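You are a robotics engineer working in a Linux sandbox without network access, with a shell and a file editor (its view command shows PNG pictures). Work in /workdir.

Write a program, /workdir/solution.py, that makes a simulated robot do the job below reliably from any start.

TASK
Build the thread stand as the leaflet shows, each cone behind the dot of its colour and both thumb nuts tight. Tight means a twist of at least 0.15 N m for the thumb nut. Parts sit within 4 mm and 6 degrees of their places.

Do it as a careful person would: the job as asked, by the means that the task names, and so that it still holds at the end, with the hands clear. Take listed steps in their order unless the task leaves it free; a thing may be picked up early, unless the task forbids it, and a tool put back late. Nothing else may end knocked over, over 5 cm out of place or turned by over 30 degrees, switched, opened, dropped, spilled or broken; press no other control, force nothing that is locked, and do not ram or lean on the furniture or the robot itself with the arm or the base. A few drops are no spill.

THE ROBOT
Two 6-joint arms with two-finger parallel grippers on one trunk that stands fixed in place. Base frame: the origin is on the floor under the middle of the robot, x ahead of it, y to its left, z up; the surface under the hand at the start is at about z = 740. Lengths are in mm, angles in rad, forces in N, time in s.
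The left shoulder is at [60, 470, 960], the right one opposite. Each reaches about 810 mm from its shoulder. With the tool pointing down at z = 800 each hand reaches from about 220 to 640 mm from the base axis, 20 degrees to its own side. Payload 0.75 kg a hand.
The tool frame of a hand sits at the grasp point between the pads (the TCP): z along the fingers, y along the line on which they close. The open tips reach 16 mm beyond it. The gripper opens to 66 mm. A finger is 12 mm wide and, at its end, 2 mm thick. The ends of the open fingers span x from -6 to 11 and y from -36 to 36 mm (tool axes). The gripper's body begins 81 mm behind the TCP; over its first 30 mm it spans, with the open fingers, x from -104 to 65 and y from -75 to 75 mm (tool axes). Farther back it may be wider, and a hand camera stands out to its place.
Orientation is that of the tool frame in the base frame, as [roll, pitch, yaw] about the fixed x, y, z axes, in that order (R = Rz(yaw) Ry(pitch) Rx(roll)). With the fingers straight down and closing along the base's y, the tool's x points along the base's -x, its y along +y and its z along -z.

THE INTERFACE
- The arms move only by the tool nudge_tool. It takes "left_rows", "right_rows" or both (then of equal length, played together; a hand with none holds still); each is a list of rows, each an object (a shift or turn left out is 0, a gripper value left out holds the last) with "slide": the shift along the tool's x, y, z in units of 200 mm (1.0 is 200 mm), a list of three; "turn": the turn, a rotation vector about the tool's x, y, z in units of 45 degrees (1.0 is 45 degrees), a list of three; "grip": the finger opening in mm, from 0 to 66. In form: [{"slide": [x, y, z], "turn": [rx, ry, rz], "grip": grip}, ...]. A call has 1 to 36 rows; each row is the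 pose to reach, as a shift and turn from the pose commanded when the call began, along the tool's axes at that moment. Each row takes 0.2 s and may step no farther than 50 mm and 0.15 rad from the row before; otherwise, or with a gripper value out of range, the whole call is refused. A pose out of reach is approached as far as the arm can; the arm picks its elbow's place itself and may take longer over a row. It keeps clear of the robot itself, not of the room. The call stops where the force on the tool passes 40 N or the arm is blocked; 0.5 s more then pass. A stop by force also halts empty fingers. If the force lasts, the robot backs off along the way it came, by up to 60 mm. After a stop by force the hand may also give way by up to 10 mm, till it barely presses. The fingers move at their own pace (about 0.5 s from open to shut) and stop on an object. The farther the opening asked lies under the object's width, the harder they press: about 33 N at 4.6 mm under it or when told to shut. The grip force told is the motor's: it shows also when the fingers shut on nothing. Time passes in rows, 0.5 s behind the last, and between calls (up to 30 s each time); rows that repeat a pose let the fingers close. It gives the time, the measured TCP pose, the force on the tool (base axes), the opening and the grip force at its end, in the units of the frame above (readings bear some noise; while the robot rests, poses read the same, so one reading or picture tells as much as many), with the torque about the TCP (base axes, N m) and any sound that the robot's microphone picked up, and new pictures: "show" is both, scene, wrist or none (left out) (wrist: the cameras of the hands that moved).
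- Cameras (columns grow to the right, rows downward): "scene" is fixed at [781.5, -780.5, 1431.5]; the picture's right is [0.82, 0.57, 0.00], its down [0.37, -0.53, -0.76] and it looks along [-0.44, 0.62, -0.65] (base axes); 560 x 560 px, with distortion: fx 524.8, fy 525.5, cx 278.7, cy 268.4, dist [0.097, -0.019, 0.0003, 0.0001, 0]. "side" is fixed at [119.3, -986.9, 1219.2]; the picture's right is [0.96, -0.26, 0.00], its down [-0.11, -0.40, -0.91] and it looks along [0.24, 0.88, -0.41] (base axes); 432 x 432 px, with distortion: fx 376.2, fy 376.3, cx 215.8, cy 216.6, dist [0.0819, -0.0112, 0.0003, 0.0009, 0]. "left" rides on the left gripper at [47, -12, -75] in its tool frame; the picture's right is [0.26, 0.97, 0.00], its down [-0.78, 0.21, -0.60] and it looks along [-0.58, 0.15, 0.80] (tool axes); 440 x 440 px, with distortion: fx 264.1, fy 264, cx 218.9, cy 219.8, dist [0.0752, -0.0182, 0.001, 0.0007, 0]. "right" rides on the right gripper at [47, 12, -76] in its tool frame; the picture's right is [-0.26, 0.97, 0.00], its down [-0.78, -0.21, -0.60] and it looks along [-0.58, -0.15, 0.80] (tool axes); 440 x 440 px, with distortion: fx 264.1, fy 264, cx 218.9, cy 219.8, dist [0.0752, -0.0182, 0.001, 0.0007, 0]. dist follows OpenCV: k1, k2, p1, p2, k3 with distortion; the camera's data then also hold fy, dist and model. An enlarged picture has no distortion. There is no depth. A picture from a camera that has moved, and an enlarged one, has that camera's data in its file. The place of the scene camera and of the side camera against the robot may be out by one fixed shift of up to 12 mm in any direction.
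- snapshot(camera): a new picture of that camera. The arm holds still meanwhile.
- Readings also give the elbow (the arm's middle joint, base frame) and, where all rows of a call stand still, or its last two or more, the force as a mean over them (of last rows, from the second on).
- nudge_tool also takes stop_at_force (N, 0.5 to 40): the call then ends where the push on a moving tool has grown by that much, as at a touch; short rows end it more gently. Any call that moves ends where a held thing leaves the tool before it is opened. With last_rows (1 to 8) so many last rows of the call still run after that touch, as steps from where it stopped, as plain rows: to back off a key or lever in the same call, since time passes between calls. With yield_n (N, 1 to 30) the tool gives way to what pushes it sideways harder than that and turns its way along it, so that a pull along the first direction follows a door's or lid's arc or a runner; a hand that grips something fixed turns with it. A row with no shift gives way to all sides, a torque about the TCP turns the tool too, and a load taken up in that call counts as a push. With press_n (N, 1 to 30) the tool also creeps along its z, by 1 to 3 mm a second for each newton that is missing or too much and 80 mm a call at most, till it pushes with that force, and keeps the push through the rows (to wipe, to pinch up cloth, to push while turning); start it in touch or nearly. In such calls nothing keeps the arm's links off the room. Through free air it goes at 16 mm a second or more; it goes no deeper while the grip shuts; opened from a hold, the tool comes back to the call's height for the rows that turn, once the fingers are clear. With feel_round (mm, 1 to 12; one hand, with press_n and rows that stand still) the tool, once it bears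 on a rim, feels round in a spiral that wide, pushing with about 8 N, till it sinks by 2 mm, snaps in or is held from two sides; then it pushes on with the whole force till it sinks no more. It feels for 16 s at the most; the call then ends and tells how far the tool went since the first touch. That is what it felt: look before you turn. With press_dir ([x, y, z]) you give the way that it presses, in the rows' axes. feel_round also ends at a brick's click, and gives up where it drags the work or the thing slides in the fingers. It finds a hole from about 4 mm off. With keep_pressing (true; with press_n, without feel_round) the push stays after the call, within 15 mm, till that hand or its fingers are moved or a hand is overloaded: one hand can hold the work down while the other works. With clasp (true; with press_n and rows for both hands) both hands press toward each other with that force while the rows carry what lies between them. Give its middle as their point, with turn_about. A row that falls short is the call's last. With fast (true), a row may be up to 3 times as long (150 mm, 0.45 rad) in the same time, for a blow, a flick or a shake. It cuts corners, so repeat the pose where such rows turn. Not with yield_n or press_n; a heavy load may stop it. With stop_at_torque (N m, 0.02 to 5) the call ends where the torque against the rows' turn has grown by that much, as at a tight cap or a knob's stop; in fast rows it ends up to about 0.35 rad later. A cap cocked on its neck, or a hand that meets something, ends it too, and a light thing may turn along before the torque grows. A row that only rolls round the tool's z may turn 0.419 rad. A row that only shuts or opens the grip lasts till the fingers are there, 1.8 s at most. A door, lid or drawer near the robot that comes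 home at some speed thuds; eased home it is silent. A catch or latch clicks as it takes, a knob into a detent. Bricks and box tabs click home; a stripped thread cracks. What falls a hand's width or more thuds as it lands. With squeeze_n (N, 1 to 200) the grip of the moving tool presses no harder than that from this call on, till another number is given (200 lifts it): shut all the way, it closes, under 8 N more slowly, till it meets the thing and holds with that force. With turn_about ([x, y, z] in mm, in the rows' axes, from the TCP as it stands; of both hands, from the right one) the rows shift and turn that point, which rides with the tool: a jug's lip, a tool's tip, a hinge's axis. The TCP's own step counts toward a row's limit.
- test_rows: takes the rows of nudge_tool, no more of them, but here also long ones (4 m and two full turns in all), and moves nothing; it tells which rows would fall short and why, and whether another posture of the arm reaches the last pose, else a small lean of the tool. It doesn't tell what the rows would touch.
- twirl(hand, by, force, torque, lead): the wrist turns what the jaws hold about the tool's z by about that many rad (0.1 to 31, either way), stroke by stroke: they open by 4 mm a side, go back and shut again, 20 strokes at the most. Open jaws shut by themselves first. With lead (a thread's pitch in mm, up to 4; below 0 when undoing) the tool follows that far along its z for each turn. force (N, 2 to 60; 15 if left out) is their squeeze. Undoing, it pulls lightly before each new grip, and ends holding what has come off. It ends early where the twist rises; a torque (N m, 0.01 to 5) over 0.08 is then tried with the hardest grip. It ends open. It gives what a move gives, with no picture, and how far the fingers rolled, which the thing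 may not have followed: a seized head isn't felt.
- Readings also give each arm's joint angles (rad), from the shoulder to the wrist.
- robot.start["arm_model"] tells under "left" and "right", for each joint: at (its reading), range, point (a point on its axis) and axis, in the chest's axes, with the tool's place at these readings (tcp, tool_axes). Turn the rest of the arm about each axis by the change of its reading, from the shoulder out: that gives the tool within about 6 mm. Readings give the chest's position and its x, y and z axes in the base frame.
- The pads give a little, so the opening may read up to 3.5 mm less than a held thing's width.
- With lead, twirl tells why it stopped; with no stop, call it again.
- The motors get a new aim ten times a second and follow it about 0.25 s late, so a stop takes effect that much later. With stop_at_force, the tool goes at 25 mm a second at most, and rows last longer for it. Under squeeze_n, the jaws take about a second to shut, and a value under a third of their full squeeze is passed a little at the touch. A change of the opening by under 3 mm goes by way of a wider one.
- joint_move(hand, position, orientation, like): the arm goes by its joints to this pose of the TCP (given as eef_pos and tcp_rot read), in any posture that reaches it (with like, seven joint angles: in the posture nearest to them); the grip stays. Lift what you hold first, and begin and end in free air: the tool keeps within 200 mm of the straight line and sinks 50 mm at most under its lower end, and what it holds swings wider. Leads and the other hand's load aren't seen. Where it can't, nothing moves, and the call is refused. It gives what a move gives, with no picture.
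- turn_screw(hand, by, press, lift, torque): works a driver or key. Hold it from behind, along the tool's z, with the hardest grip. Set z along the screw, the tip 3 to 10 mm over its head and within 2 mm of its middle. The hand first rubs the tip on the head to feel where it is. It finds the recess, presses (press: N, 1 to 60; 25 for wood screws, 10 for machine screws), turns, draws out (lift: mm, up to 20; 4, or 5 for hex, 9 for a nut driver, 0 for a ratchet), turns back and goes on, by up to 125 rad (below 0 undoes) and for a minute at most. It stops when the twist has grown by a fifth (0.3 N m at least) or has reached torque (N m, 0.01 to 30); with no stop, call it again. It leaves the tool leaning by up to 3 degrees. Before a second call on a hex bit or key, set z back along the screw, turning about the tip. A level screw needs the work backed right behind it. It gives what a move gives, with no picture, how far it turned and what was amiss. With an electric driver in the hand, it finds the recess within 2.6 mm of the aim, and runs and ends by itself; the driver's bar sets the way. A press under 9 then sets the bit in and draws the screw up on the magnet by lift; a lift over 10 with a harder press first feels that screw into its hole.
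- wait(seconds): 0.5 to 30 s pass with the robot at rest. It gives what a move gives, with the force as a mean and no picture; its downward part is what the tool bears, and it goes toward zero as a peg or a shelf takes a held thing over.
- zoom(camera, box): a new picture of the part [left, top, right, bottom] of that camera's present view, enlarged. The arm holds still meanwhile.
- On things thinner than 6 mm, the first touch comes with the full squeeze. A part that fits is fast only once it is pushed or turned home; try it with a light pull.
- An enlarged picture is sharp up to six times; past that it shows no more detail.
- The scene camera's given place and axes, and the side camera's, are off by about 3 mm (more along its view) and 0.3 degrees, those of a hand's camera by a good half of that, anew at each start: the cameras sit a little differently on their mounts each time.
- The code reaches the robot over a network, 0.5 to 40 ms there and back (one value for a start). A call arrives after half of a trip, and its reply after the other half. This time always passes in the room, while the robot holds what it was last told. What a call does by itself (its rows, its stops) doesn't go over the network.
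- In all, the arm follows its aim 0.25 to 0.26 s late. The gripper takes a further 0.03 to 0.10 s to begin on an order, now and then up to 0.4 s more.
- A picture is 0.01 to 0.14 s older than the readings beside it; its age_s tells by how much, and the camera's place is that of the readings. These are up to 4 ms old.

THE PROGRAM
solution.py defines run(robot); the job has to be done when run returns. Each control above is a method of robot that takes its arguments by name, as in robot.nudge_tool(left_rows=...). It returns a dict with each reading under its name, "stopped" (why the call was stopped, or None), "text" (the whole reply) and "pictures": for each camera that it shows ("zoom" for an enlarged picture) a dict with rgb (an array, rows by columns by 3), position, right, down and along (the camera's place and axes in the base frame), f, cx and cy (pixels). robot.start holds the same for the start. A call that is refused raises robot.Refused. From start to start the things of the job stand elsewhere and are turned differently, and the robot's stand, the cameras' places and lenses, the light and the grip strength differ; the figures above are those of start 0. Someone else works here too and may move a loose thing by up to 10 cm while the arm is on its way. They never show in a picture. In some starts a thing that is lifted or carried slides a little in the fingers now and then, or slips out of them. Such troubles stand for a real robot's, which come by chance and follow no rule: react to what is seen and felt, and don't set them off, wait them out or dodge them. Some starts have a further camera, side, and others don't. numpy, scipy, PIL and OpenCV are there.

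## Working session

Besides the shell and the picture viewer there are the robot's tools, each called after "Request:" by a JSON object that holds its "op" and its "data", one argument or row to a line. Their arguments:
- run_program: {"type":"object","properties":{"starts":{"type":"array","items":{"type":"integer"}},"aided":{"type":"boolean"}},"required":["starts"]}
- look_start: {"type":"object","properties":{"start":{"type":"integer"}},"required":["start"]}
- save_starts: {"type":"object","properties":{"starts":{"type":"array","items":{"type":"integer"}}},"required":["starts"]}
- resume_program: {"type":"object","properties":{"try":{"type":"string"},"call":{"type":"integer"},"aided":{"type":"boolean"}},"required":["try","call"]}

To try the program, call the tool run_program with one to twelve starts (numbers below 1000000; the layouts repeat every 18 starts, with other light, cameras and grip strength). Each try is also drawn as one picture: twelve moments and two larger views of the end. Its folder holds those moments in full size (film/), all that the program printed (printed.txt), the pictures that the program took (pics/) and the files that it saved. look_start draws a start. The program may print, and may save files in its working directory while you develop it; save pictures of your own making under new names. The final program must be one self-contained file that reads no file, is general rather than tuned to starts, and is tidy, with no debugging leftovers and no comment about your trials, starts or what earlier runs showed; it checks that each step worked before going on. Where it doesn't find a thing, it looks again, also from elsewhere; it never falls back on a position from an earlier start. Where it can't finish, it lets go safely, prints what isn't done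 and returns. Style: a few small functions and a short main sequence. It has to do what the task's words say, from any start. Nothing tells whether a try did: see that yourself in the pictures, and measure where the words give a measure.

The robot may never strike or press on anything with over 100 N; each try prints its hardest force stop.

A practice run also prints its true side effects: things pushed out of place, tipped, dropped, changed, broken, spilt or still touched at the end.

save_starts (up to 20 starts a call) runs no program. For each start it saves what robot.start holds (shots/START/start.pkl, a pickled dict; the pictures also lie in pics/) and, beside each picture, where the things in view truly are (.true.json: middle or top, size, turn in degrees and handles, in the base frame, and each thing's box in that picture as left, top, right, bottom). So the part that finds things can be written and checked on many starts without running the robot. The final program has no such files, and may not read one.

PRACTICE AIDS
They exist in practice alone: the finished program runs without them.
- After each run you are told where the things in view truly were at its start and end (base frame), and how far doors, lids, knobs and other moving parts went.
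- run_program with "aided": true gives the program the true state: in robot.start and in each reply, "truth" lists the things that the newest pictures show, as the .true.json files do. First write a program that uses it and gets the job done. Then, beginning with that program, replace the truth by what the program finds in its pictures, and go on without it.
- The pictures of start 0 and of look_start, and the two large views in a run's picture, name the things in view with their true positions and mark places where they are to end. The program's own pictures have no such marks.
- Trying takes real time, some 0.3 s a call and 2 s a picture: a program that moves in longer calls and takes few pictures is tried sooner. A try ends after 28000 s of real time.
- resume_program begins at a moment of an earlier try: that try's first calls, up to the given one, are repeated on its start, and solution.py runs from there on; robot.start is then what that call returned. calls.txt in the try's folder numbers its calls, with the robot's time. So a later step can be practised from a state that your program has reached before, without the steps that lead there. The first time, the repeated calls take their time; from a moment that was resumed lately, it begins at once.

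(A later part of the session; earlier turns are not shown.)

```bash
cd /workdir && wc -l src/*.py && cat src/10_geom.py src/20_vision.py
```

```text
  136 src/10_geom.py
  226 src/20_vision.py
  292 src/30_models.py
  184 src/40_arm.py
  134 src/50_world.py
  180 src/60_plan.py
  404 src/70_skills.py
   87 src/80_main.py
 1643 total
"""Builds the thread stand in the leaflet's order.

Bobbin, dishes, holders, cones, posts, guide bar, thumb nuts. The hand cameras
find every part by fitting its outline, and the stand's base doubles as the
target on which both arms are calibrated. Lengths are in mm and angles in rad;
a pose is a 4 x 4 matrix, and a part's frame sits in the middle of its foot.
"""
import itertools
from dataclasses import dataclass, field

import cv2
import numpy as np
from numpy import pi, radians
from numpy.linalg import inv, norm
from scipy.ndimage import gaussian_filter1d
from scipy.spatial.transform import Rotation


class Trouble(Exception):
    """A step did not work."""


# ---------------------------------------------------------------- geometry

def shift(point):
    pose = np.tile(np.eye(4), np.shape(point)[:-1] + (1, 1))
    pose[..., :3, 3] = point
    return pose


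def up(height):
    return shift(np.multiply.outer(height, [0, 0, 1]))


def spin(axis, angle):
    """Turn about the x, y or z axis (0, 1, 2)."""
    pose = np.tile(np.eye(4), np.shape(angle) + (1, 1))
    i, j = (axis + 1) % 3, (axis + 2) % 3
    pose[..., i, i] = pose[..., j, j] = np.cos(angle)
    pose[..., j, i] = np.sin(angle)
    pose[..., i, j] = -pose[..., j, i]
    return pose


def twist(step):
    """Pose from a shift and a rotation vector."""
    pose = shift(step[..., :3])
    pose[..., :3, :3] = Rotation.from_rotvec(step[..., 3:]).as_matrix()
    return pose


def untwist(pose):
    return np.concatenate([pose[..., :3, 3], Rotation.from_matrix(pose[..., :3, :3]).as_rotvec()], -1)


def put(pose, points):
    """Points of a frame in its parent's frame."""
    points = np.asarray(points, float)
    if points.ndim == 1:
        return pose[..., :3, :3] @ points + pose[..., :3, 3]
    return points @ np.swapaxes(pose[..., :3, :3], -1, -2) + pose[..., None, :3, 3]


def between(start, end, spacing=15.0):
    """Poses on the straight way from one pose to another, without the first."""
    step = untwist(inv(start) @ end)
    count = int(max(norm(step[:3]), 150 * norm(step[3:])) / spacing) + 1
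    return start @ twist(np.outer(np.arange(1, count + 1) / count, step))


def heading(pose):
    return np.arctan2(-pose[0, 1], pose[1, 1])


def slant(pose):
    return np.arccos(np.clip(pose[2, 2], -1, 1))


def apart(a, b):
    """Level distance between two poses."""
    return norm(a[..., :2, 3] - b[..., :2, 3], axis=-1)


def pointing(yaw, lean):
    """Fingers down; a negative lean swings the hand's camera over the fingertips."""
    return spin(2, yaw) @ spin(1, pi - np.asarray(lean))


# -------------------------------------------------------------- kinematics

SIDES = {'right': -1, 'left': 1}
UPPER_ARM, FOREARM, HAND, ELBOW_BEND = 305.87, 300.0, 199.72, 0.196
JOINT_LOW = np.array([-2.0, -1.5, 0.52, -2.6, 0.3, -2.93])
JOINT_HIGH = np.array([2.0, 1.17, 2.75, 2.6, 2.1, 2.93])


def shoulder(side):
    return np.array([60.0, 470.0 * SIDES[side], 960.0])


def links(side, q):
    """Poses of elbow, wrist and tool."""
    elbow = shift(shoulder(side)) @ spin(2, q[..., 0]) @ spin(1, q[..., 1] + ELBOW_BEND) @ up(UPPER_ARM)
    wrist = elbow @ spin(1, q[..., 2] - ELBOW_BEND) @ up(FOREARM)
    return elbow, wrist, wrist @ spin(2, q[..., 3]) @ spin(1, q[..., 4]) @ spin(2, q[..., 5]) @ up(HAND)


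def forward(side, q):
    return links(side, np.asarray(q))[2]


def inverse(side, tool):
    """Joint angles for tool poses; for one that is too far away, the elbow is stretched past its limit."""
    wrist = put(tool, [0, 0, -HAND]) - shoulder(side)
    span = norm(wrist, axis=-1)
    bend = np.arccos(np.clip((span ** 2 - UPPER_ARM ** 2 - FOREARM ** 2) / (2 * UPPER_ARM * FOREARM), -1, 0.965))
    waist = np.arctan2(wrist[..., 1], wrist[..., 0])
    lift = np.arccos(wrist[..., 2] / span) - np.arctan2(FOREARM * np.sin(bend), UPPER_ARM + FOREARM * np.cos(bend))
    rest = spin(1, -lift - bend) @ spin(2, -waist) @ tool
    return np.stack([waist, lift - ELBOW_BEND, bend + ELBOW_BEND, np.arctan2(rest[..., 1, 2], rest[..., 0, 2]),
                     np.arccos(np.clip(rest[..., 2, 2], -1, 1)), np.arctan2(rest[..., 2, 1], -rest[..., 2, 0])], -1)


def leeway(q):
    """How far each joint is from its nearer limit."""
    return np.minimum(q - JOINT_LOW, JOINT_HIGH - q)


def weight_torque(q):
    """Torque of the arm's own weight on each joint, in N m."""
    nudged = np.asarray(q)[..., None, :] + np.vstack([np.zeros(6), 1e-4 * np.eye(6)])
    elbow, wrist, tool = links('right', nudged)
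    energy = 9.81e-3 * (0.96 * elbow[..., 2, 3] + 0.43 * wrist[..., 2, 3] + 0.9 * put(tool, [-12, 0, -105])[..., 2])
    return (energy[..., :1] - energy[..., 1:]) / 1e-4


# ------------------------------------------------------------------ vision

class View:
    """An undistorted picture with the camera's place."""

    def __init__(self, picture):
        self.image = picture['rgb'].astype(np.float32)
        self.size = len(self.image)
        self.lens = np.array([[picture['f'], 0, picture['cx']], [0, picture['f'], picture['cy']], [0, 0, 1]])
        self.pose = shift(picture['position'])
        axes = np.array([picture['right'], picture['down'], picture['along']]).T
        self.pose[:3, :3] = Rotation.from_matrix(axes).as_matrix()
        self.covered = np.zeros(self.image.shape[:2], np.uint8)
        self.joints = None

    def project(self, points):
        rays = put(inv(self.pose), points) @ self.lens.T
        return rays[..., :2] / np.maximum(rays[..., 2:], 1.0)

    def scale(self, point):
        """Pixels per mm at a point."""
        return self.lens[0, 0] / max(put(inv(self.pose), point)[2], 20.0)

    def sample(self, pixels, image=None):
        grid = np.clip(pixels, -9, 9999).astype(np.float32).reshape(len(pixels), -1, 2)
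        image = self.image if image is None else image
        values = cv2.remap(image, grid, None, cv2.INTER_LINEAR, borderMode=cv2.BORDER_REPLICATE)
        return values.reshape(pixels.shape[:-1] + image.shape[2:])

    def shows(self, pixels):
        return (pixels.min(-1) > 3) & (pixels.max(-1) < self.size - 4) & (self.sample(pixels, self.covered) == 0)

    def without(self, bodies):
        """This view with convex bodies, given by their corners, masked out."""
        view = object.__new__(View)
        view.__dict__.update(self.__dict__, covered=self.covered.copy())
        for corners in bodies:
            ahead = corners[put(inv(self.pose), corners)[:, 2] > 8]
            if len(ahead) > 2:
                cv2.fillConvexPoly(view.covered, cv2.convexHull(self.project(ahead).astype(np.int32)), 255)
        return view

    def plan(self, corner, size, step):
        """The picture as it falls on a level rectangle, and where that is seen."""
        camera = self.lens @ inv(self.pose)[:3]
        warp = np.c_[camera[:, :2] * step, camera @ np.r_[corner, 1]]
        size = tuple(int(n / step) for n in size)
        flags = cv2.WARP_INVERSE_MAP | cv2.INTER_LINEAR
        seen = cv2.warpPerspective(255 - self.covered, warp, size, flags=flags) == 255
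        seen &= np.add.outer(warp[2, 1] * np.arange(size[1]), warp[2, 0] * np.arange(size[0])) + warp[2, 2] > 0
        return cv2.warpPerspective(self.image, warp, size, flags=flags), seen


# An outline is an array with one row for each edge point: place, direction and
# shade (1 if the picture is lighter to the left of the direction, -1 if darker).

def arc(centre, radius, shade, count=32, start=0.0, span=2 * pi):
    angle = start + (np.arange(count) + 0.5) / count * span
    cos, sin, zero = np.cos(angle), np.sin(angle), np.zeros(count)
    return np.c_[centre + radius * np.c_[cos, sin, zero], -sin, cos, zero, zero + shade]


def ribbed(radius, z, ribs, depth):
    angle = np.arange(96) * pi / 48
    rim = radius * (1 + depth * np.cos(ribs * angle)) * np.exp(1j * angle)
    way = np.exp(1j * np.angle(np.roll(rim, -1) - np.roll(rim, 1)))
    return np.c_[rim.real, rim.imag, np.full(96, z), way.real, way.imag, np.zeros((96, 2))]


def line(start, end, shade, count):
    way = np.subtract(end, start)
    return np.c_[start + np.outer((np.arange(count) + 0.5) / count, way), np.tile([*way / norm(way), shade], (count, 1))]


def rectangle(centre, half_x, half_y, shade, spacing, corner=0.0):
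    edges = []
    for k in range(4):
        a, b = (half_y, half_x) if k % 2 else (half_x, half_y)
        frame = shift(centre) @ spin(2, k * pi / 2)
        edges.append(line(*put(frame, [[a, corner - b, 0], [a, b - corner, 0]]), shade, int(2 * b / spacing)))
        if corner > 2:
            edges.append(arc(put(frame, [a - corner, b - corner, 0]), corner, shade, 5, k * pi / 2, pi / 2))
    return np.vstack(edges)


def flanks(solid, eye, shade, count):
    """The two silhouette lines of an upright frustum (x, y, r0, z0, r1, z1)."""
    x, y, r0, z0, r1, z1 = solid
    ratio = (r0 + (r1 - r0) * (eye[2] - z0) / (z1 - z0)) / max(np.hypot(eye[0] - x, eye[1] - y), 1e-6)
    if abs(ratio) >= 1:
        return np.zeros((0, 7))
    edges = []
    for side in (1, -1):
        frame = shift([x, y, 0]) @ spin(2, np.arctan2(eye[1] - y, eye[0] - x) + side * np.arccos(ratio))
        edges.append(line(*put(frame, [[r0, 0, z0], [r1, 0, z1]])[::side], shade, count))
    return np.vstack(edges)


def facing(edges, eye):
    """Which points of a level, anticlockwise outline have their wall towards the eye."""
    return (eye[0] - edges[:, 0]) * edges[:, 4] > (eye[1] - edges[:, 1]) * edges[:, 3]


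def unhidden(edges, eye, solids):
    """The edge points that no upright frustum hides from the eye."""
    x, y, r0, z0, r1, z1 = np.array(solids, float).T
    px, py, pz = edges[:, :3].T[..., None]
    dx, dy, dz = (eye - edges[:, :3]).T[..., None]
    enter, leave = np.sort([(z0 + 0.1 - pz) / dz, (z1 - 0.1 - pz) / dz], 0).clip(0, 1)
    slope = (r1 - r0) / (z1 - z0)
    radius, growth = r0 - 0.2 + slope * (pz - z0), slope * dz
    a = dx ** 2 + dy ** 2 - growth ** 2
    b = (px - x) * dx + (py - y) * dy - radius * growth
    c = (px - x) ** 2 + (py - y) ** 2 - radius ** 2
    t = np.array([enter, leave, np.clip(-b / np.maximum(a, 1e-9), enter, leave)])
    return edges[~((enter < leave) & (((a * t + 2 * b) * t + c).min(0) < 0)).any(1)]


def projected(view, shape, pose):
    """The points of a shape's outline that are in view, thinned out: rows, pixels and normals to their left."""
    edges = shape(put(inv(pose), view.pose[:3, 3]))
    pixels = view.project(put(pose, edges[:, :3]))
    along = view.project(put(pose, edges[:, :3] + 0.1 * edges[:, 3:6])) - pixels
    normals = along[:, ::-1] * [1, -1] / (norm(along, axis=1, keepdims=True) + 1e-9)
    keep = np.unique(pixels // 3 @ [1, 1e4], return_index=True)[1]
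    keep = keep[view.shows(pixels[keep])]
    return edges[keep], pixels[keep], normals[keep]


def find_edges(view, pixels, normals, shades, reach):
    """The likeliest edge along each normal, and whether there is one."""
    across = np.arange(-reach - 3, reach + 3.1, 0.5)
    grid = (pixels[:, None, None] + across[:, None, None] * normals[:, None, None]
            + np.linspace(-2, 2, 4)[:, None] * (normals[:, ::-1] * [1, -1])[:, None, None])
    profile = 20 * np.sqrt(view.sample(grid).mean(2) + 4)
    slope = 2 * gaussian_filter1d(profile, 1.6, axis=1, order=1)
    strength = norm(slope, axis=2) * (slope.sum(2) * shades[:, None] >= 0)
    before, peak, after = strength[:, 5:-7], strength[:, 6:-6], strength[:, 7:-5]
    merit = peak * (peak >= before) * (peak >= after) * np.exp(-(across[6:-6] / reach) ** 2)
    best = np.arange(len(pixels)), merit.argmax(1)
    fine = 0.25 * (before - after)[best] / np.minimum((before - 2 * peak + after)[best], -1e-6)
    found = pixels + (across[6:-6][best[1]] + fine.clip(-0.5, 0.5))[:, None] * normals
    return found, (merit[best] > 0) & (peak[best] > 4) & view.shows(found)


@dataclass
class Match:
    pose: np.ndarray
    share: float = 0.0      # of the outline in view, how much lies on an edge
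    count: int = 0
    information: np.ndarray = None


def varied(pose, steps, frame):
    """A pose after small shifts and turns along a frame that rides with it."""
    return pose @ frame @ twist(steps) @ inv(frame)


def fit(view, shape, start, slack, reaches, frame=np.eye(4)):
    """Moves a shape onto the picture's edges; slack is the start's spread in mm and degrees."""
    prior = np.diag(np.r_[slack[:3], radians(slack[3:])] ** -2.0)
    probes = np.vstack([np.zeros(6), np.diag([1e-2] * 3 + [1e-4] * 3)])
    step = np.zeros(6)
    for reach in reaches:
        edges, pixels, normals = projected(view, shape, varied(start, step, frame))
        if len(edges) < 8:
            return Match(start)
        found, good = find_edges(view, pixels, normals, edges[:, 6], reach)
        for _ in range(5):
            misses = ((view.project(put(varied(start, step + probes, frame), edges[:, :3])) - found) * normals).sum(-1)
            slopes = (misses[1:] - misses[0]) / probes.sum(0)[:, None]
            weights = good / (1 + (5 * misses[0] / reach) ** 2) / (reach / 4) ** 2
            information = (slopes * weights) @ slopes.T
            step -= np.linalg.solve(information + prior, (slopes * weights) @ misses[0] + prior @ step)
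    close = good & (abs(misses[0]) < 0.4 * reaches[-1])
    return Match(varied(start, step, frame), close.mean(), int(close.sum()), information)


def best_of(view, shape, poses, blur=1.0):
    """Of poses that lie close to the first, the one whose outline follows the picture's edges best."""
    edges, _, normals = projected(view, shape, poses[0])
    if len(edges) < 8:
        return poses[0]
    image = cv2.GaussianBlur(20 * np.sqrt(view.image + 4), (0, 0), blur)
    pixels = view.project(put(poses, edges[:, :3]))
    across, along = (view.sample(pixels + blur * way, image) - view.sample(pixels - blur * way, image)
                     for way in (normals, normals[:, ::-1] * [1, -1]))
    power, stray = (across ** 2).sum(-1), (along ** 2).sum(-1)
    merit = (power * (across.sum(-1) * edges[:, 6] >= 0) - stray) / (power + stray + 150)
    return poses[(merit * view.shows(pixels)).sum(1).argmax()]


def ring_response(image, seen, rings):
    """How well concentric circles (radius in pixels, shade) match around each pixel of a plan."""
    image = cv2.GaussianBlur(20 * np.sqrt(image + 4), (0, 0), 0.8)
    dx, dy = (cv2.Sobel(image, -1, *order, scale=1 / 4) for order in ((1, 0), (0, 1)))
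    xx, xy, yy = (dx * dx).sum(2), (dx * dy).sum(2), (dy * dy).sum(2)
    gain = cv2.erode(seen.astype(np.float32), np.ones((5, 5))) / (xx + yy + 100)
    total = 0
    for radius, shade in rings:
        y, x = np.mgrid[-int(radius) - 2:int(radius) + 3, -int(radius) - 2:int(radius) + 3]
        band, angle = np.exp(-(np.hypot(x, y) - radius) ** 2), np.arctan2(y, x) * (1 if shade else 2)
        if shade:
            cos, sin = (-shade * d.sum(2) * np.sqrt(gain / 3) for d in (dx, dy))
        else:
            cos, sin = (xx - yy) * gain, 2 * xy * gain
        total += (cv2.filter2D(cos, -1, band * np.cos(angle)) + cv2.filter2D(sin, -1, band * np.sin(angle))) / band.sum()
    return total / len(rings)


def best_rectangle(feature, corner, step, patches):
    """Best level pose, lying roughly crosswise, for weighted patches (x, y, half x, half y, weight) on a plan."""
    half = int(max(np.hypot(abs(x) + a, abs(y) + b) for x, y, a, b, _ in patches) / step) + 2
    rows, columns = np.mgrid[-half:half + 1, -half:half + 1] * step
    results = []
    for yaw in radians(np.arange(-126, -53, 2)):
        u, v = columns * np.cos(yaw) + rows * np.sin(yaw), rows * np.cos(yaw) - columns * np.sin(yaw)
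        kernel = sum(weight * np.clip(np.minimum(a - abs(u - x), b - abs(v - y)) / step + 0.5, 0, 1)
                     for x, y, a, b, weight in patches)
        response = cv2.filter2D(feature.astype(np.float32), -1, kernel / kernel.clip(0).sum(),
                                borderType=cv2.BORDER_CONSTANT)
        _, merit, _, (column, row) = cv2.minMaxLoc(response)
        results.append((merit, shift(corner + step * np.array([column, row, 0])) @ spin(2, yaw)))
    return max(results, key=lambda result: result[0])[1]
```

```bash
cd /workdir && cat src/30_models.py src/40_arm.py
```

```text
# ------------------------------------------------------------------- parts

TABLE, PLATE, SPINDLE_TOP, PIN_TOP, SOCKET_TOP, POST_FOOT = 740.0, 16.0, 101.0, 36.0, 45.6, 16.0
TRAY_FLOOR, TRAY_RIM, LEAFLET_SLOPE = 6.0, 12.0, radians(55)
SPINDLES = [(x, 11.0) for x in (109.5, 36.5, -36.5, -109.5)]
SOCKETS = [(160.0, 11.0), (-160.0, 11.0)]
PIN, DOT_ROW, PITCH = (0.0, -37.0), -40.0, 1.0
BASE_SOLIDS = ([(*at, 4, PLATE, 4, SPINDLE_TOP) for at in SPINDLES] + [(*PIN, 2.6, PLATE, 2.6, PIN_TOP)]
               + [(*at, 15, PLATE, 15, SOCKET_TOP) for at in SOCKETS])
HUES = {'red': 357, 'yellow': 44, 'green': 132, 'blue': 228}


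def box(pose, half_x, half_y, low, high, corner=0.0):
    """A body with rounded upright edges: its middle's pose, its half sizes and the rounding."""
    return pose @ up((low + high) / 2), np.array([half_x, half_y, (high - low) / 2]), corner


def corners(body, margin=0.0):
    pose, half, corner = body
    ring = arc((0, 0, 0), 1.03, 0, 12)[:, :2]
    ring = np.sign(ring) * (half[:2] - corner) + ring * (corner + margin)
    return put(pose, [(*xy, side * (half[2] + margin)) for xy in ring for side in (1, -1)])


def block_outline(eye, half_x, half_y, low, high, spacing):
    top, foot = (rectangle((0, 0, z), half_x, half_y, 0, spacing, 1.0) for z in (high, low))
    edges = [top[facing(top, eye) | (eye[2] > high)], foot[facing(foot, eye)]]
    for i, j in itertools.product((1, -1), repeat=2):
        if i * eye[0] > half_x or j * eye[1] > half_y:
            edges.append(line((i * half_x, j * half_y, low), (i * half_x, j * half_y, high), 0, int(high - low) // 6))
    return np.vstack(edges)


def grips(height, leans, depth=10.0):
    """Tool poses that take a part at a height on its axis, so far beyond the TCP."""
    return up(height) @ pointing(0, radians(leans)) @ up(-depth)


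class Round:
    """A kind of turned part. It is made of frustums (r0, z0, r1, z1) and shows circles (radius, z, shade),
    the top face's two first; all but the first may have ribs (number, share of the radius). Tone is the
    range of the top face's brightness against the ground, width what the fingers span at the grip's height."""
    turns = spin(2, radians(np.arange(0, 360, 15)))

    def __init__(self, name, solids, rings, tone, width, grip, ribs=(0, 0)):
        self.name, self.rings, self.tone, self.width, self.ribs = name, rings, tone, width, ribs
        self.grips = grips(grip, [0, -10, 10, -20, 20, -30, 30, -40, 40, -50, 50, -60])
        self.height, self.radius = solids[-1][3], max(solid[0] for solid in solids)
        self.solids = np.array([(0, 0, *solid) for solid in solids], float)
        self.solids[:, 2::2] *= 1 - 2 * ribs[1]
        self.spheres, self.bodies = [], []
        for r0, z0, r1, z1 in solids:
            cuts = np.linspace((r0, z0), (r1, z1), 2 + int(r0 - r1) // 2)
            for (radius, low), (_, high) in zip(cuts, cuts[1:]):
                self.bodies.append(box(np.eye(4), radius, radius, low, high, radius))
                self.spheres.append((0, 0, high, radius))

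    def outline(self, eye, relief=1):
        edges = [arc((0, 0, z), radius, shade) for radius, z, shade in self.rings]
        if self.ribs[0]:
            edges[1:] = [ribbed(radius, z, self.ribs[0], relief * self.ribs[1]) for radius, z, _ in self.rings[1:]]
        else:
            edges += [flanks(solid, eye, 0, int(solid[5] - solid[3]) // 4) for solid in self.solids]
        return unhidden(np.vstack(edges), eye, self.solids)


class Post:
    name, height, radius, width, ribs = 'post', 220.0, 8.5, 12.0, (0, 0)
    bodies = [box(np.eye(4), 6, 6, 0, 200), box(np.eye(4), 3, 3, 200, 220, 3)]
    spheres = [(0, 0, z, 10) for z in range(5, 200, 15)]
    turns = spin(2, radians([0, 90, 180, 270]))
    grips = np.vstack([grips(180, [0, -7, 7, 14, -14]), grips(95, [-75, -90, 75, -60, 60])])

    @staticmethod
    def outline(eye):
        stud = (0, 0, 2.95, 200, 2.95, 218.8)
        edges = [block_outline(eye, 5.9, 5.9, 0.2, 199.75, 1.0), flanks(stud, eye, 0, 10),
                 arc((0, 0, 200), 2.95, 0, 16), arc((0, 0, 220), 1.8, 0, 16)]
        return unhidden(np.vstack(edges), eye, [stud])


class Bar:
    name, height, radius, width, ribs = 'guide bar', 8.0, 172.0, 22.0, (0, 0)
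    bodies = [box(np.eye(4), 172, 11, 0, 8)]
    spheres = [(x, 0, 4, 13) for x in range(-165, 166, 15)]
    turns = spin(2, radians([0, 180]))
    grips = np.vstack([shift([-140, 0, 4]) @ spin(0, radians(roll)) @ grips(0, [25, 35, 15, 45])
                       for roll in (0, 6, -6, 12, -12, 20, -20)])

    @staticmethod
    def outline(eye):
        edges = [block_outline(eye, 172, 11, 0, 8, 4)] + [arc((x, 0, 8), 4, 0, 24) for x, _ in SOCKETS]
        return np.vstack(edges + [arc((x, 0, 8), 7.25, 0, 20) for x, _ in SPINDLES])


class Socket:
    name, height, radius, width, ribs = 'socket', SOCKET_TOP, 15.0, 22.0, (0, 0)
    turns, grips = Post.turns, grips(34, [0, -15, 15, -30, 30, -45, 45])

    @staticmethod
    def outline(eye):
        mouth = rectangle((0, 0, SOCKET_TOP - 0.5), 6.6, 6.6, -1, 1, 1.5)
        return np.vstack([block_outline(eye, 10.9, 10.9, PLATE, SOCKET_TOP - 0.3, 1.5), mouth])


BOBBIN = Round('bobbin', [(10.5, 0, 10.5, 1), (9.5, 1, 9.5, 10.2), (10.5, 10.2, 10.5, 11)],
               [(3.1, 11, -1), (10.5, 11, 0), (10.5, 10.2, 0), (10.5, 1, 0)], (0.85, 9), 21, 9)
NUT = Round('thumb nut', [(8, 0, 8, 5), (12, 5, 12, 15)], [(3.3, 15, -1), (11.85, 15.2, 0), (12.1, 5.2, -1)],
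            (0, 0.85), 24.5, 10.5, (24, 0.022))
DISH = Round('dish', [(34.5, 0, 34.5, 6), (9, 6, 9, 18)], [(4.5, 18, -1), (9, 18, 0), (34.6, 6, 0), (32, 6, -1)],
             (0, 1.25), 18, 11.5)
HOLDER = Round('holder', [(23, 0, 17.5, 40)], [(5.1, 40, -1), (17.1, 37.8, 1), (22.2, 0.2, 0)],
               (1.25, 9), 39, 24, (8, 0.042))
CONE = Round('cone', [(29.5, 0, 29.5, 7), (29.6, 7, 22.1, 97), (14.6, 97, 13.7, 112)],
             [(11, 112, -1), (13.65, 112, 1), (14.95, 103, 1), (22.15, 97, 0), (29.8, 7, 0)], (1.1, 9), 47, 80)
STUD = Round('stud', [(2.95, 0, 2.95, 12)], [(2.05, 12, 0)], None, 6, 6)
POST, BAR, SOCKET = Post(), Bar(), Socket()


@dataclass(eq=False)
class Part:
    kind: object
    pose: np.ndarray
    colour: str = None
    seated: bool = False
    home: np.ndarray = None     # where it was last picked up

    @property
    def bodies(self):
        return [(self.pose @ pose, half, corner) for pose, half, corner in self.kind.bodies]

    @property
    def top(self):
        return put(self.pose, [0, 0, self.kind.height])


def base_outline(eye):
    rim = rectangle((0, 0, 0), 177, 55, 1, 7, 14.4)
    rim[:, 2] = np.where(facing(rim, eye), PLATE - 11.8, PLATE - 1.1)
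    edges = [rim] + [arc((x, DOT_ROW, PLATE + 0.2), 7.25, -1, 20) for x, _ in SPINDLES]
    edges += [flanks((x, y, 3.95, PLATE + 4, 3.95, SPINDLE_TOP - 5), eye, 0, 10) for x, y in SPINDLES]
    edges += [rectangle((x, y, SOCKET_TOP), 6.4, 6.4, -1, 3, 1.5) for x, y in SOCKETS]
    return unhidden(np.vstack(edges), eye, BASE_SOLIDS)


def colour_at(view, points):
    """Median colour of those points that are in view, or None."""
    pixels = view.project(points)
    shown = view.shows(pixels)
    return np.median(view.sample(pixels)[shown], 0) if shown.mean() > 0.3 else None


def colour_name(rgb):
    if rgb is None or np.ptp(rgb) < 0.25 * rgb.max():
        return None
    hue = cv2.cvtColor(np.float32([[rgb]]), cv2.COLOR_RGB2HSV)[0, 0, 0]
    return min(HUES, key=lambda name: abs((hue - HUES[name] + 180) % 360 - 180))


def dot_colours(view, base):
    white = colour_at(view, put(base, line((-150, -20, PLATE), (150, -20, PLATE), 0, 30)[:, :3]))
    dots = [colour_at(view, put(base, arc((x, DOT_ROW, PLATE), 3, 0, 8)[:, :3])) for x, _ in SPINDLES]
    return [None if dot is None or white is None else colour_name(dot / white) for dot in dots]


def greenness(image):
    return (2 * image[..., 1] - image[..., 0] - image[..., 2]) / (image.sum(-1) + 10)


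def find_base(view):
    """The base in a wide view: a pale plate on the green mat, with four dots."""
    corner = np.array([200, -350, TABLE + PLATE])
    image, seen = view.plan(corner, (450, 800), 4)
    pose = best_rectangle((2 * pale(image) - 1) * seen, corner, 4, [(0, 0, 177, 55, 3), (0, 0, 197, 75, -2)])
    matches = [fit(view, base_outline, pose @ spin(2, turn), [20, 20, 20, 4, 4, 4], [20, 14, 9, 5, 3, 2])
               for turn in (0, pi)]
    return max(matches, key=lambda match: match.count)


def wooden(image):
    red, green, blue = image.transpose(2, 0, 1)
    return (red > 1.15 * green) & (green > 1.22 * blue) & (green < 2.2 * blue)


def pale(image):
    return (greenness(image) < 0.07) & (image.mean(2) > 0.5 * np.percentile(image, 97))


def pink(image):
    red, green, blue = image.transpose(2, 0, 1)
    return (red > 1.3 * green) & (blue > 0.97 * green) & (red < 2.2 * green)


def find_pattern(views, test, corner, size, step, patches):
    """The pose at which weighted patches best cover what passes a colour test."""
    plans = [view.plan(corner, size, step) for view in views]
    feature = sum(test(image) * seen for image, seen in plans) / np.maximum(sum(seen for _, seen in plans), 1)
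    return best_rectangle(feature, corner, step, patches)


def best_fit(views, shape, pose, slack, reaches):
    return max((fit(view, shape, pose, slack, reaches) for view in views), key=lambda match: match.count)


def find_tray(views, side):
    corner = (170, 340 * SIDES[side] - 300, TABLE + TRAY_RIM)
    patches = [(0, 0, 123, 165, -0.3), (0, 0, 118, 160, 1.3), (0, 0, 112, 154, -1.3), (0, 0, 107, 149, 0.3)]
    pose = find_pattern(views, wooden, corner, (560, 600), 2, patches) @ up(-TRAY_RIM)
    rims = np.vstack([rectangle((0, 0, TRAY_RIM), 118, 160, 1, 8), rectangle((0, 0, TRAY_RIM), 113, 155, -1, 8)])
    return best_fit(views, lambda eye: rims, pose, [3, 3, 0.01, 0.01, 0.01, 1], [3, 2, 2]).pose


def find_wall(views):
    """The frame of the mat's left edge, with x towards the mat."""
    return find_pattern(views, lambda image: greenness(image) > 0.1, (300, 450, TABLE), (450, 500), 5,
                        [(20, 0, 20, 150, 1), (-40, 0, 40, 150, -1)])


def find_leaflet(views):
    """The frame of the leaning sheet's middle."""
    patches = [(0, 0, 210, 40, 2), (0, -12, 235, 52, -1)]
    pose = find_pattern(views, pale, (500, -400, TABLE + 10), (350, 900), 5, patches)
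    pose = pose @ shift([0, -40, 0]) @ spin(0, LEAFLET_SLOPE) @ shift([0, 148.5, 0])
    sheet = rectangle((0, 0, 0), 210, 148.5, 1, 10)
    return best_fit(views, lambda eye: sheet, pose, [10, 10, 10, 0.3, 2, 2], [14, 9, 5, 3]).pose


def find_bar(views):
    patches = [(x, 0, size, size, weight) for x, _ in SPINDLES for size, weight in ((7, 1.3), (14, -0.3))]
    pose = find_pattern(views, pink, (170, -350, TABLE + 28), (450, 800), 2.5, patches)
    return best_fit(views, BAR.outline, pose @ up(-8), [4, 4, 2, 0.1, 0.1, 2], [7, 5, 3, 2])


def fit_part(view, kind, pose, slack, reaches, frame=np.eye(4)):
    """Fits a part; one with ribs first without them, and then from several turns."""
    starts = [pose]
    if kind.ribs[0]:
        smooth = fit(view, lambda eye: kind.outline(eye, 0), pose, [*slack[:5], 0.01], reaches[:1] * 3, frame).pose
        starts, reaches = [pose, *(smooth @ spin(2, np.arange(3) * 2 * pi / 3 / kind.ribs[0]))], reaches[-3:]
    return max((fit(view, kind.outline, start, slack, reaches, frame) for start in starts), key=lambda match: match.count)


def seek_part(view, kind, pose, slack, yaw):
    """Fits a part from where it should be and from the likeliest poses ever farther off; slack is turned by yaw."""
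    edges = projected(view, kind.outline, pose)[0]
    if len(edges) < 8:
        return Match(pose)
    middle = edges[:, :3].mean(0) * [kind is BAR, 0, 1]
    frame, blur = shift(middle) @ spin(2, yaw), max(1.5, slack[0] * view.scale(put(pose, middle)) / 9)
    best, random = fit_part(view, kind, pose, slack, [4, 3, 3], frame), np.random.default_rng(0)
    for size, reaches in zip((1, 0.6, 1, 2, 2, 3, 3, 3), itertools.cycle(([14, 10, 6, 4, 3], [6, 4, 3, 3]))):
        start = pose
        for span in (size, size / 3):
            steps = random.uniform(-span, span, (600, 6)) * np.r_[slack[:3], radians(slack[3:])] * [1, 1, 2, 1, 2, 0]
            start = best_of(view, kind.outline, varied(start, np.vstack([np.zeros(6), steps]), frame),
                            max(1.2, blur * span ** 0.7))
        match = fit_part(view, kind, start, slack, reaches, frame)
        best = match if match.count > (1 + 0.08 * size) * best.count else best
        if best.share > 0.9 - 0.15 * min(size, 2):
            break
    return best


def looks_right(view, kind, pose):
    """Whether the top face has this kind's brightness and no colour."""
    face = colour_at(view, put(pose, arc((0, 0, kind.height), (kind.rings[0][0] + kind.rings[1][0]) / 2, 0)[:, :3]))
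    ground = colour_at(view, put(pose, arc((0, 0, 0), kind.radius + 14, 0)[:, :3]))
    if face is None or ground is None:
        return False
    return kind.tone[0] < face.sum() / (ground.sum() + 1) < kind.tone[1] and np.ptp(face) < 0.33 * face.max()


def find_round(view, kind, corner, size):
    """Upright parts of a kind in a level rectangle of the table."""
    step = min(kind.rings[1][0] / 8, (kind.rings[1][0] - kind.rings[0][0]) / 2.6)
    corner = np.array([*corner, TABLE + 3 + kind.height])
    image, seen = view.plan(corner, size, step)
    if not seen.any():
        return []
    left, top, width, height = cv2.boundingRect(seen.astype(np.uint8))
    window = np.s_[top:top + height, left:left + width]
    response = ring_response(image[window], seen[window], [(radius / step, shade) for radius, _, shade in kind.rings[:2]])
    peaks = np.argwhere((response > 0.52) & (response == cv2.dilate(response, np.ones((15, 15)))))
    matches = []
    for row, column in sorted(peaks, key=lambda peak: -response[tuple(peak)])[:10]:
        pose = shift(corner + [step * (left + column), step * (top + row), -kind.height])
        match = fit_part(view, kind, pose, [3, 3, 3, 0.01, 0.01, 5], [4, 3, 2])
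        if match.share * response[row, column] > 0.46 and match.count > 28 and looks_right(view, kind, match.pose):
            matches.append(match)
    return matches


# --------------------------------------------------------------------- arm

SAG = radians([0, 0.135, 0.11, 0.5, 0.4, 0])                # per N m of weight
FRICTION = radians([0.14, 0.1, 0.12, 0.24, 0.3, 0.25])      # how far a joint trails its aim
LOAD_FRICTION = radians([0, 0.09, 0.1, 0.1, 0.1, 0])        # more of that per N m
BACKLASH = radians([0.02, 0.01, 0.04, 0.05, 0.05, 0.07])
OPEN = 66.0
FINGER_SPHERES = [(4.5, 1, 15, 1.2), (6.5, 3, 6, 2.3), (9, 5.7, -5, 3.3), (11, 9, -16, 5), (13, 12, -28, 7),
                  (17, 17, -43, 10), (12, 17, -60, 11)]
HAND_SPHERES = [(0, y, -90, 21) for y in range(-57, 58, 19)] + [
    (15, 0, -94, 22), (-15, 0, -94, 22), (54, 14, -86, 15), (54, -14, -86, 15), (40, 0, -108, 20),
    (-80, 0, -120, 36), (-50, 0, -128, 28), (0, 0, -135, 38), (0, 0, -168, 38)]


def hand_spheres(gap):
    return HAND_SPHERES + [(x * across, (gap / 2 + y) * side, z, radius) for x, y, z, radius in FINGER_SPHERES
                           for across in (-1, 0, 1) for side in (1, -1)]


class Arm:
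    """One arm. Its joint angles are the readings plus the calibrated offsets."""

    def __init__(self, robot, side):
        self.robot, self.side = robot, side
        self.errors = np.zeros(14)      # joint offsets, camera mount, flex of shoulder and elbow
        self.reading, self.play, self.way = None, np.zeros(6), np.zeros(6)
        self.trim = np.zeros((2, 6))    # learnt additions to sag and friction
        self.note(robot.start)
        self.aim = self.read_pose
        self.start_view = View(robot.start['pictures'][side])
        self.mount = inv(self.read_pose) @ self.start_view.pose
        self.load = self.hold = None    # the part in the fingers and its pose in the tool's frame

    def note(self, reply):
        self.reply = reply
        self.gap = reply[self.side + '_finger_gap']
        self.read_pose = shift(reply[self.side + '_eef_pos'])
        self.read_pose[:3, :3] = Rotation.from_euler('xyz', reply[self.side + '_tcp_rot']).as_matrix()
        before, self.reading = self.reading, inverse(self.side, self.read_pose)
        if reply['stopped']:
            self.aim = forward(self.side, self.reading - SAG * weight_torque(self.reading))
        if before is not None:
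            self.play = np.clip(self.play + before - self.reading, -BACKLASH, BACKLASH)

    def settle(self):
        """Makes the present pose the commanded one."""
        self.aim = forward(self.side, self.reading - SAG * weight_torque(self.reading))
        angles = Rotation.from_matrix(self.aim[:3, :3]).as_euler('xyz')
        self.note(self.robot.joint_move(hand=self.side, position=self.aim[:3, 3].tolist(), orientation=angles.tolist()))

    def offsets(self, q, errors=None):
        errors = self.errors if errors is None else errors
        return errors[:6] + weight_torque(q) * np.r_[0, errors[12:], 0, 0, 0]

    @property
    def q(self):
        return self.reading + self.play + self.offsets(self.reading)

    @property
    def tool(self):
        return forward(self.side, self.q)

    def camera(self, joints, errors):
        return forward(self.side, joints + self.offsets(joints, errors)) @ self.mount @ twist(errors[6:12])

    def look(self, part, margin):
        """A picture enlarged to a part and so many mm around it."""
        whole = self.start_view
        whole.pose = self.camera(self.reading + self.play, self.errors)
        edges, pixels, _ = projected(whole, part.kind.outline, part.pose)
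        if len(edges) < 8:
            return self.picture()
        margin *= whole.scale(put(part.pose, edges[:, :3].mean(0)))
        half = np.clip((np.ptp(pixels, axis=0).max() / 2 + margin) / whole.size, 1 / 12, 1 / 2)
        middle = np.clip((pixels.min(0) + pixels.max(0)) / 2 / whole.size, half, 1 - half)
        return self.picture(np.r_[middle - half, middle + half])

    def picture(self, box=(0, 0, 1, 1)):
        """A picture from this hand, with the fingers masked out."""
        box = np.multiply(box, self.start_view.size).round().tolist()
        view = View(self.robot.zoom(camera=self.side, box=box)['pictures']['zoom'])
        view.joints = self.reading + self.play
        view.pose = self.camera(view.joints, self.errors)
        pad = self.gap / 2 + (1.2 if self.load else 0)
        finger = np.array([(side * x, pad + y, z) for side in (1, -1) for x, y, z in
                           [(8, -1.5, 18.5), (8, 4, 18.5), (28, 5, -42), (28, 29, -42), (20, 7, -70), (20, 29, -70)]])
        return view.without([put(self.tool, finger * [1, side, 1]) for side in (1, -1)])

    def spheres(self, q, gap, loaded):
        """Centres and radii of spheres that fill the hand, its load and the forearm."""
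        hand = hand_spheres(gap)
        if self.load and loaded:
            hand += [(*put(self.hold, sphere[:3]), sphere[3]) for sphere in self.load.kind.spheres]
        hand = np.array(hand)
        _, wrist, tool = links(self.side, q)
        forearm = put(wrist, [(0, 0, -z) for z in range(0, 250, 50)])
        return np.concatenate([put(tool, hand[:, :3]), forearm], -2), np.r_[hand[:, 3], [38] * 5]

    @property
    def bodies(self):
        return [box(shift(centre), r, r, -r, r, r) for centre, r in zip(*self.spheres(self.q, self.gap, False))]

    def lengths(self, path):
        """How many plain rows each stretch of a joint path takes."""
        steps = np.linspace([self.q, *path[:-1]], path, 9)
        poses = forward(self.side, steps)
        moves = untwist((inv(poses[:-1]) @ poses[1:]).reshape(-1, 4, 4)).reshape(8, -1, 2, 3)
        return np.maximum(8 * (norm(moves, axis=-1) / [45, 0.14]).max((0, 2)), abs(steps[-1] - steps[0]).max(1) / 0.2)

    def aims(self, path, counts):
        """Poses to command so that the soft joints follow a path; the last comes twice."""
        steps = np.vstack([np.linspace(a, b, count + 1)[1:] for a, b, count in zip([self.q, *path], path, counts)])
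        steps, ways = np.vstack([steps, steps[-1]]), [np.zeros(6)]
        for change in np.diff([self.q, *steps], axis=0):
            ways.append(np.clip(ways[-1] + change / radians(0.08), -1, 1))
        ways, self.way, torque = np.array(ways[1:]), ways[-1], weight_torque(steps)
        lead = ways * (FRICTION + LOAD_FRICTION * abs(torque) + self.trim[1]) - SAG * torque + self.trim[0]
        return forward(self.side, steps - self.offsets(steps) + ways * BACKLASH + lead)

    def learn(self, goal):
        """Trims the allowance for sag and friction by where the joints came to rest."""
        miss = np.clip(goal - self.q, -0.015, 0.015) * (abs(self.way) > 0.9)
        self.trim = np.clip(self.trim + [0.4 * miss, 0.2 * miss * self.way], -0.03, 0.03)

    def rows(self, aims, grip=None):
        """Rows for nudge_tool that lead through these poses."""
        steps = untwist(inv(self.aim) @ aims)
        self.aim = aims[-1]
        return [{'slide': (step[:3] / 200).tolist(), 'turn': (step[3:] / (pi / 4)).tolist(),
                 **({} if grip is None else {'grip': float(grip)})} for step in steps]


def send(aims, grip=None, **options):
    """Commands one or both arms through poses."""
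    arm, poses = next(iter(aims.items()))
    for first in range(0, len(poses), 36):
        rows = {arm.side + '_rows': arm.rows(aims[arm][first:first + 36], grip) for arm in aims}
        reply = arm.robot.nudge_tool(**rows, **options)
        for arm in aims:
            arm.note(reply)
        if reply['stopped'] and 'stop_at_torque' not in options:
            raise Trouble(reply['stopped'])


def set_fingers(arms, grip):
    send({arm: arm.aim[None] for arm in arms}, grip)


def roll(arm, angle, **options):
    """Screws the tool on about its own axis, and gives the twist against it at the end in N m."""
    angles = np.r_[np.linspace(0, angle, 2 + int(angle / 0.4))[1:], angle, angle]
    send({arm: arm.aim @ spin(2, angles) @ up(PITCH * angles / 2 / pi)}, **options)
    return -arm.read_pose[:3, 2] @ arm.reply[arm.side + '_torque']


def follow(paths, grip=None, pace=2.0, free=True):
    """Leads one or both arms along joint paths, in step."""
    counts = (np.max([arm.lengths(path) for arm, path in paths.items()], 0) / pace).astype(int) + 1
    send({arm: arm.aims(path, counts) for arm, path in paths.items()}, grip, fast=True)
    if free:
        for arm, path in paths.items():
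            arm.learn(path[-1])


def glide(tools, grip=None, pace=0.5, free=True):
    """Takes one or both tools straight to poses."""
    paths = {arm: inverse(arm.side, between(arm.tool, tool)) for arm, tool in tools.items()}
    count = min(len(path) for path in paths.values())
    follow({arm: path[-count:] for arm, path in paths.items()}, grip, pace, free)


def steer(tools, tolerance, grip=None, point=(0, 0, 10)):
    """Glides and corrects until a point of the first tool is within a tolerance along x, y and z."""
    arm, tool = next(iter(tools.items()))
    tool, trim = forward(arm.side, inverse(arm.side, tool)), arm.trim
    for _ in range(6):
        glide(tools, grip)
        miss = put(tool, point) - put(arm.tool, point)
        log('steer', miss)
        if norm(miss / tolerance) < 1:
            return
    arm.trim = trim
```

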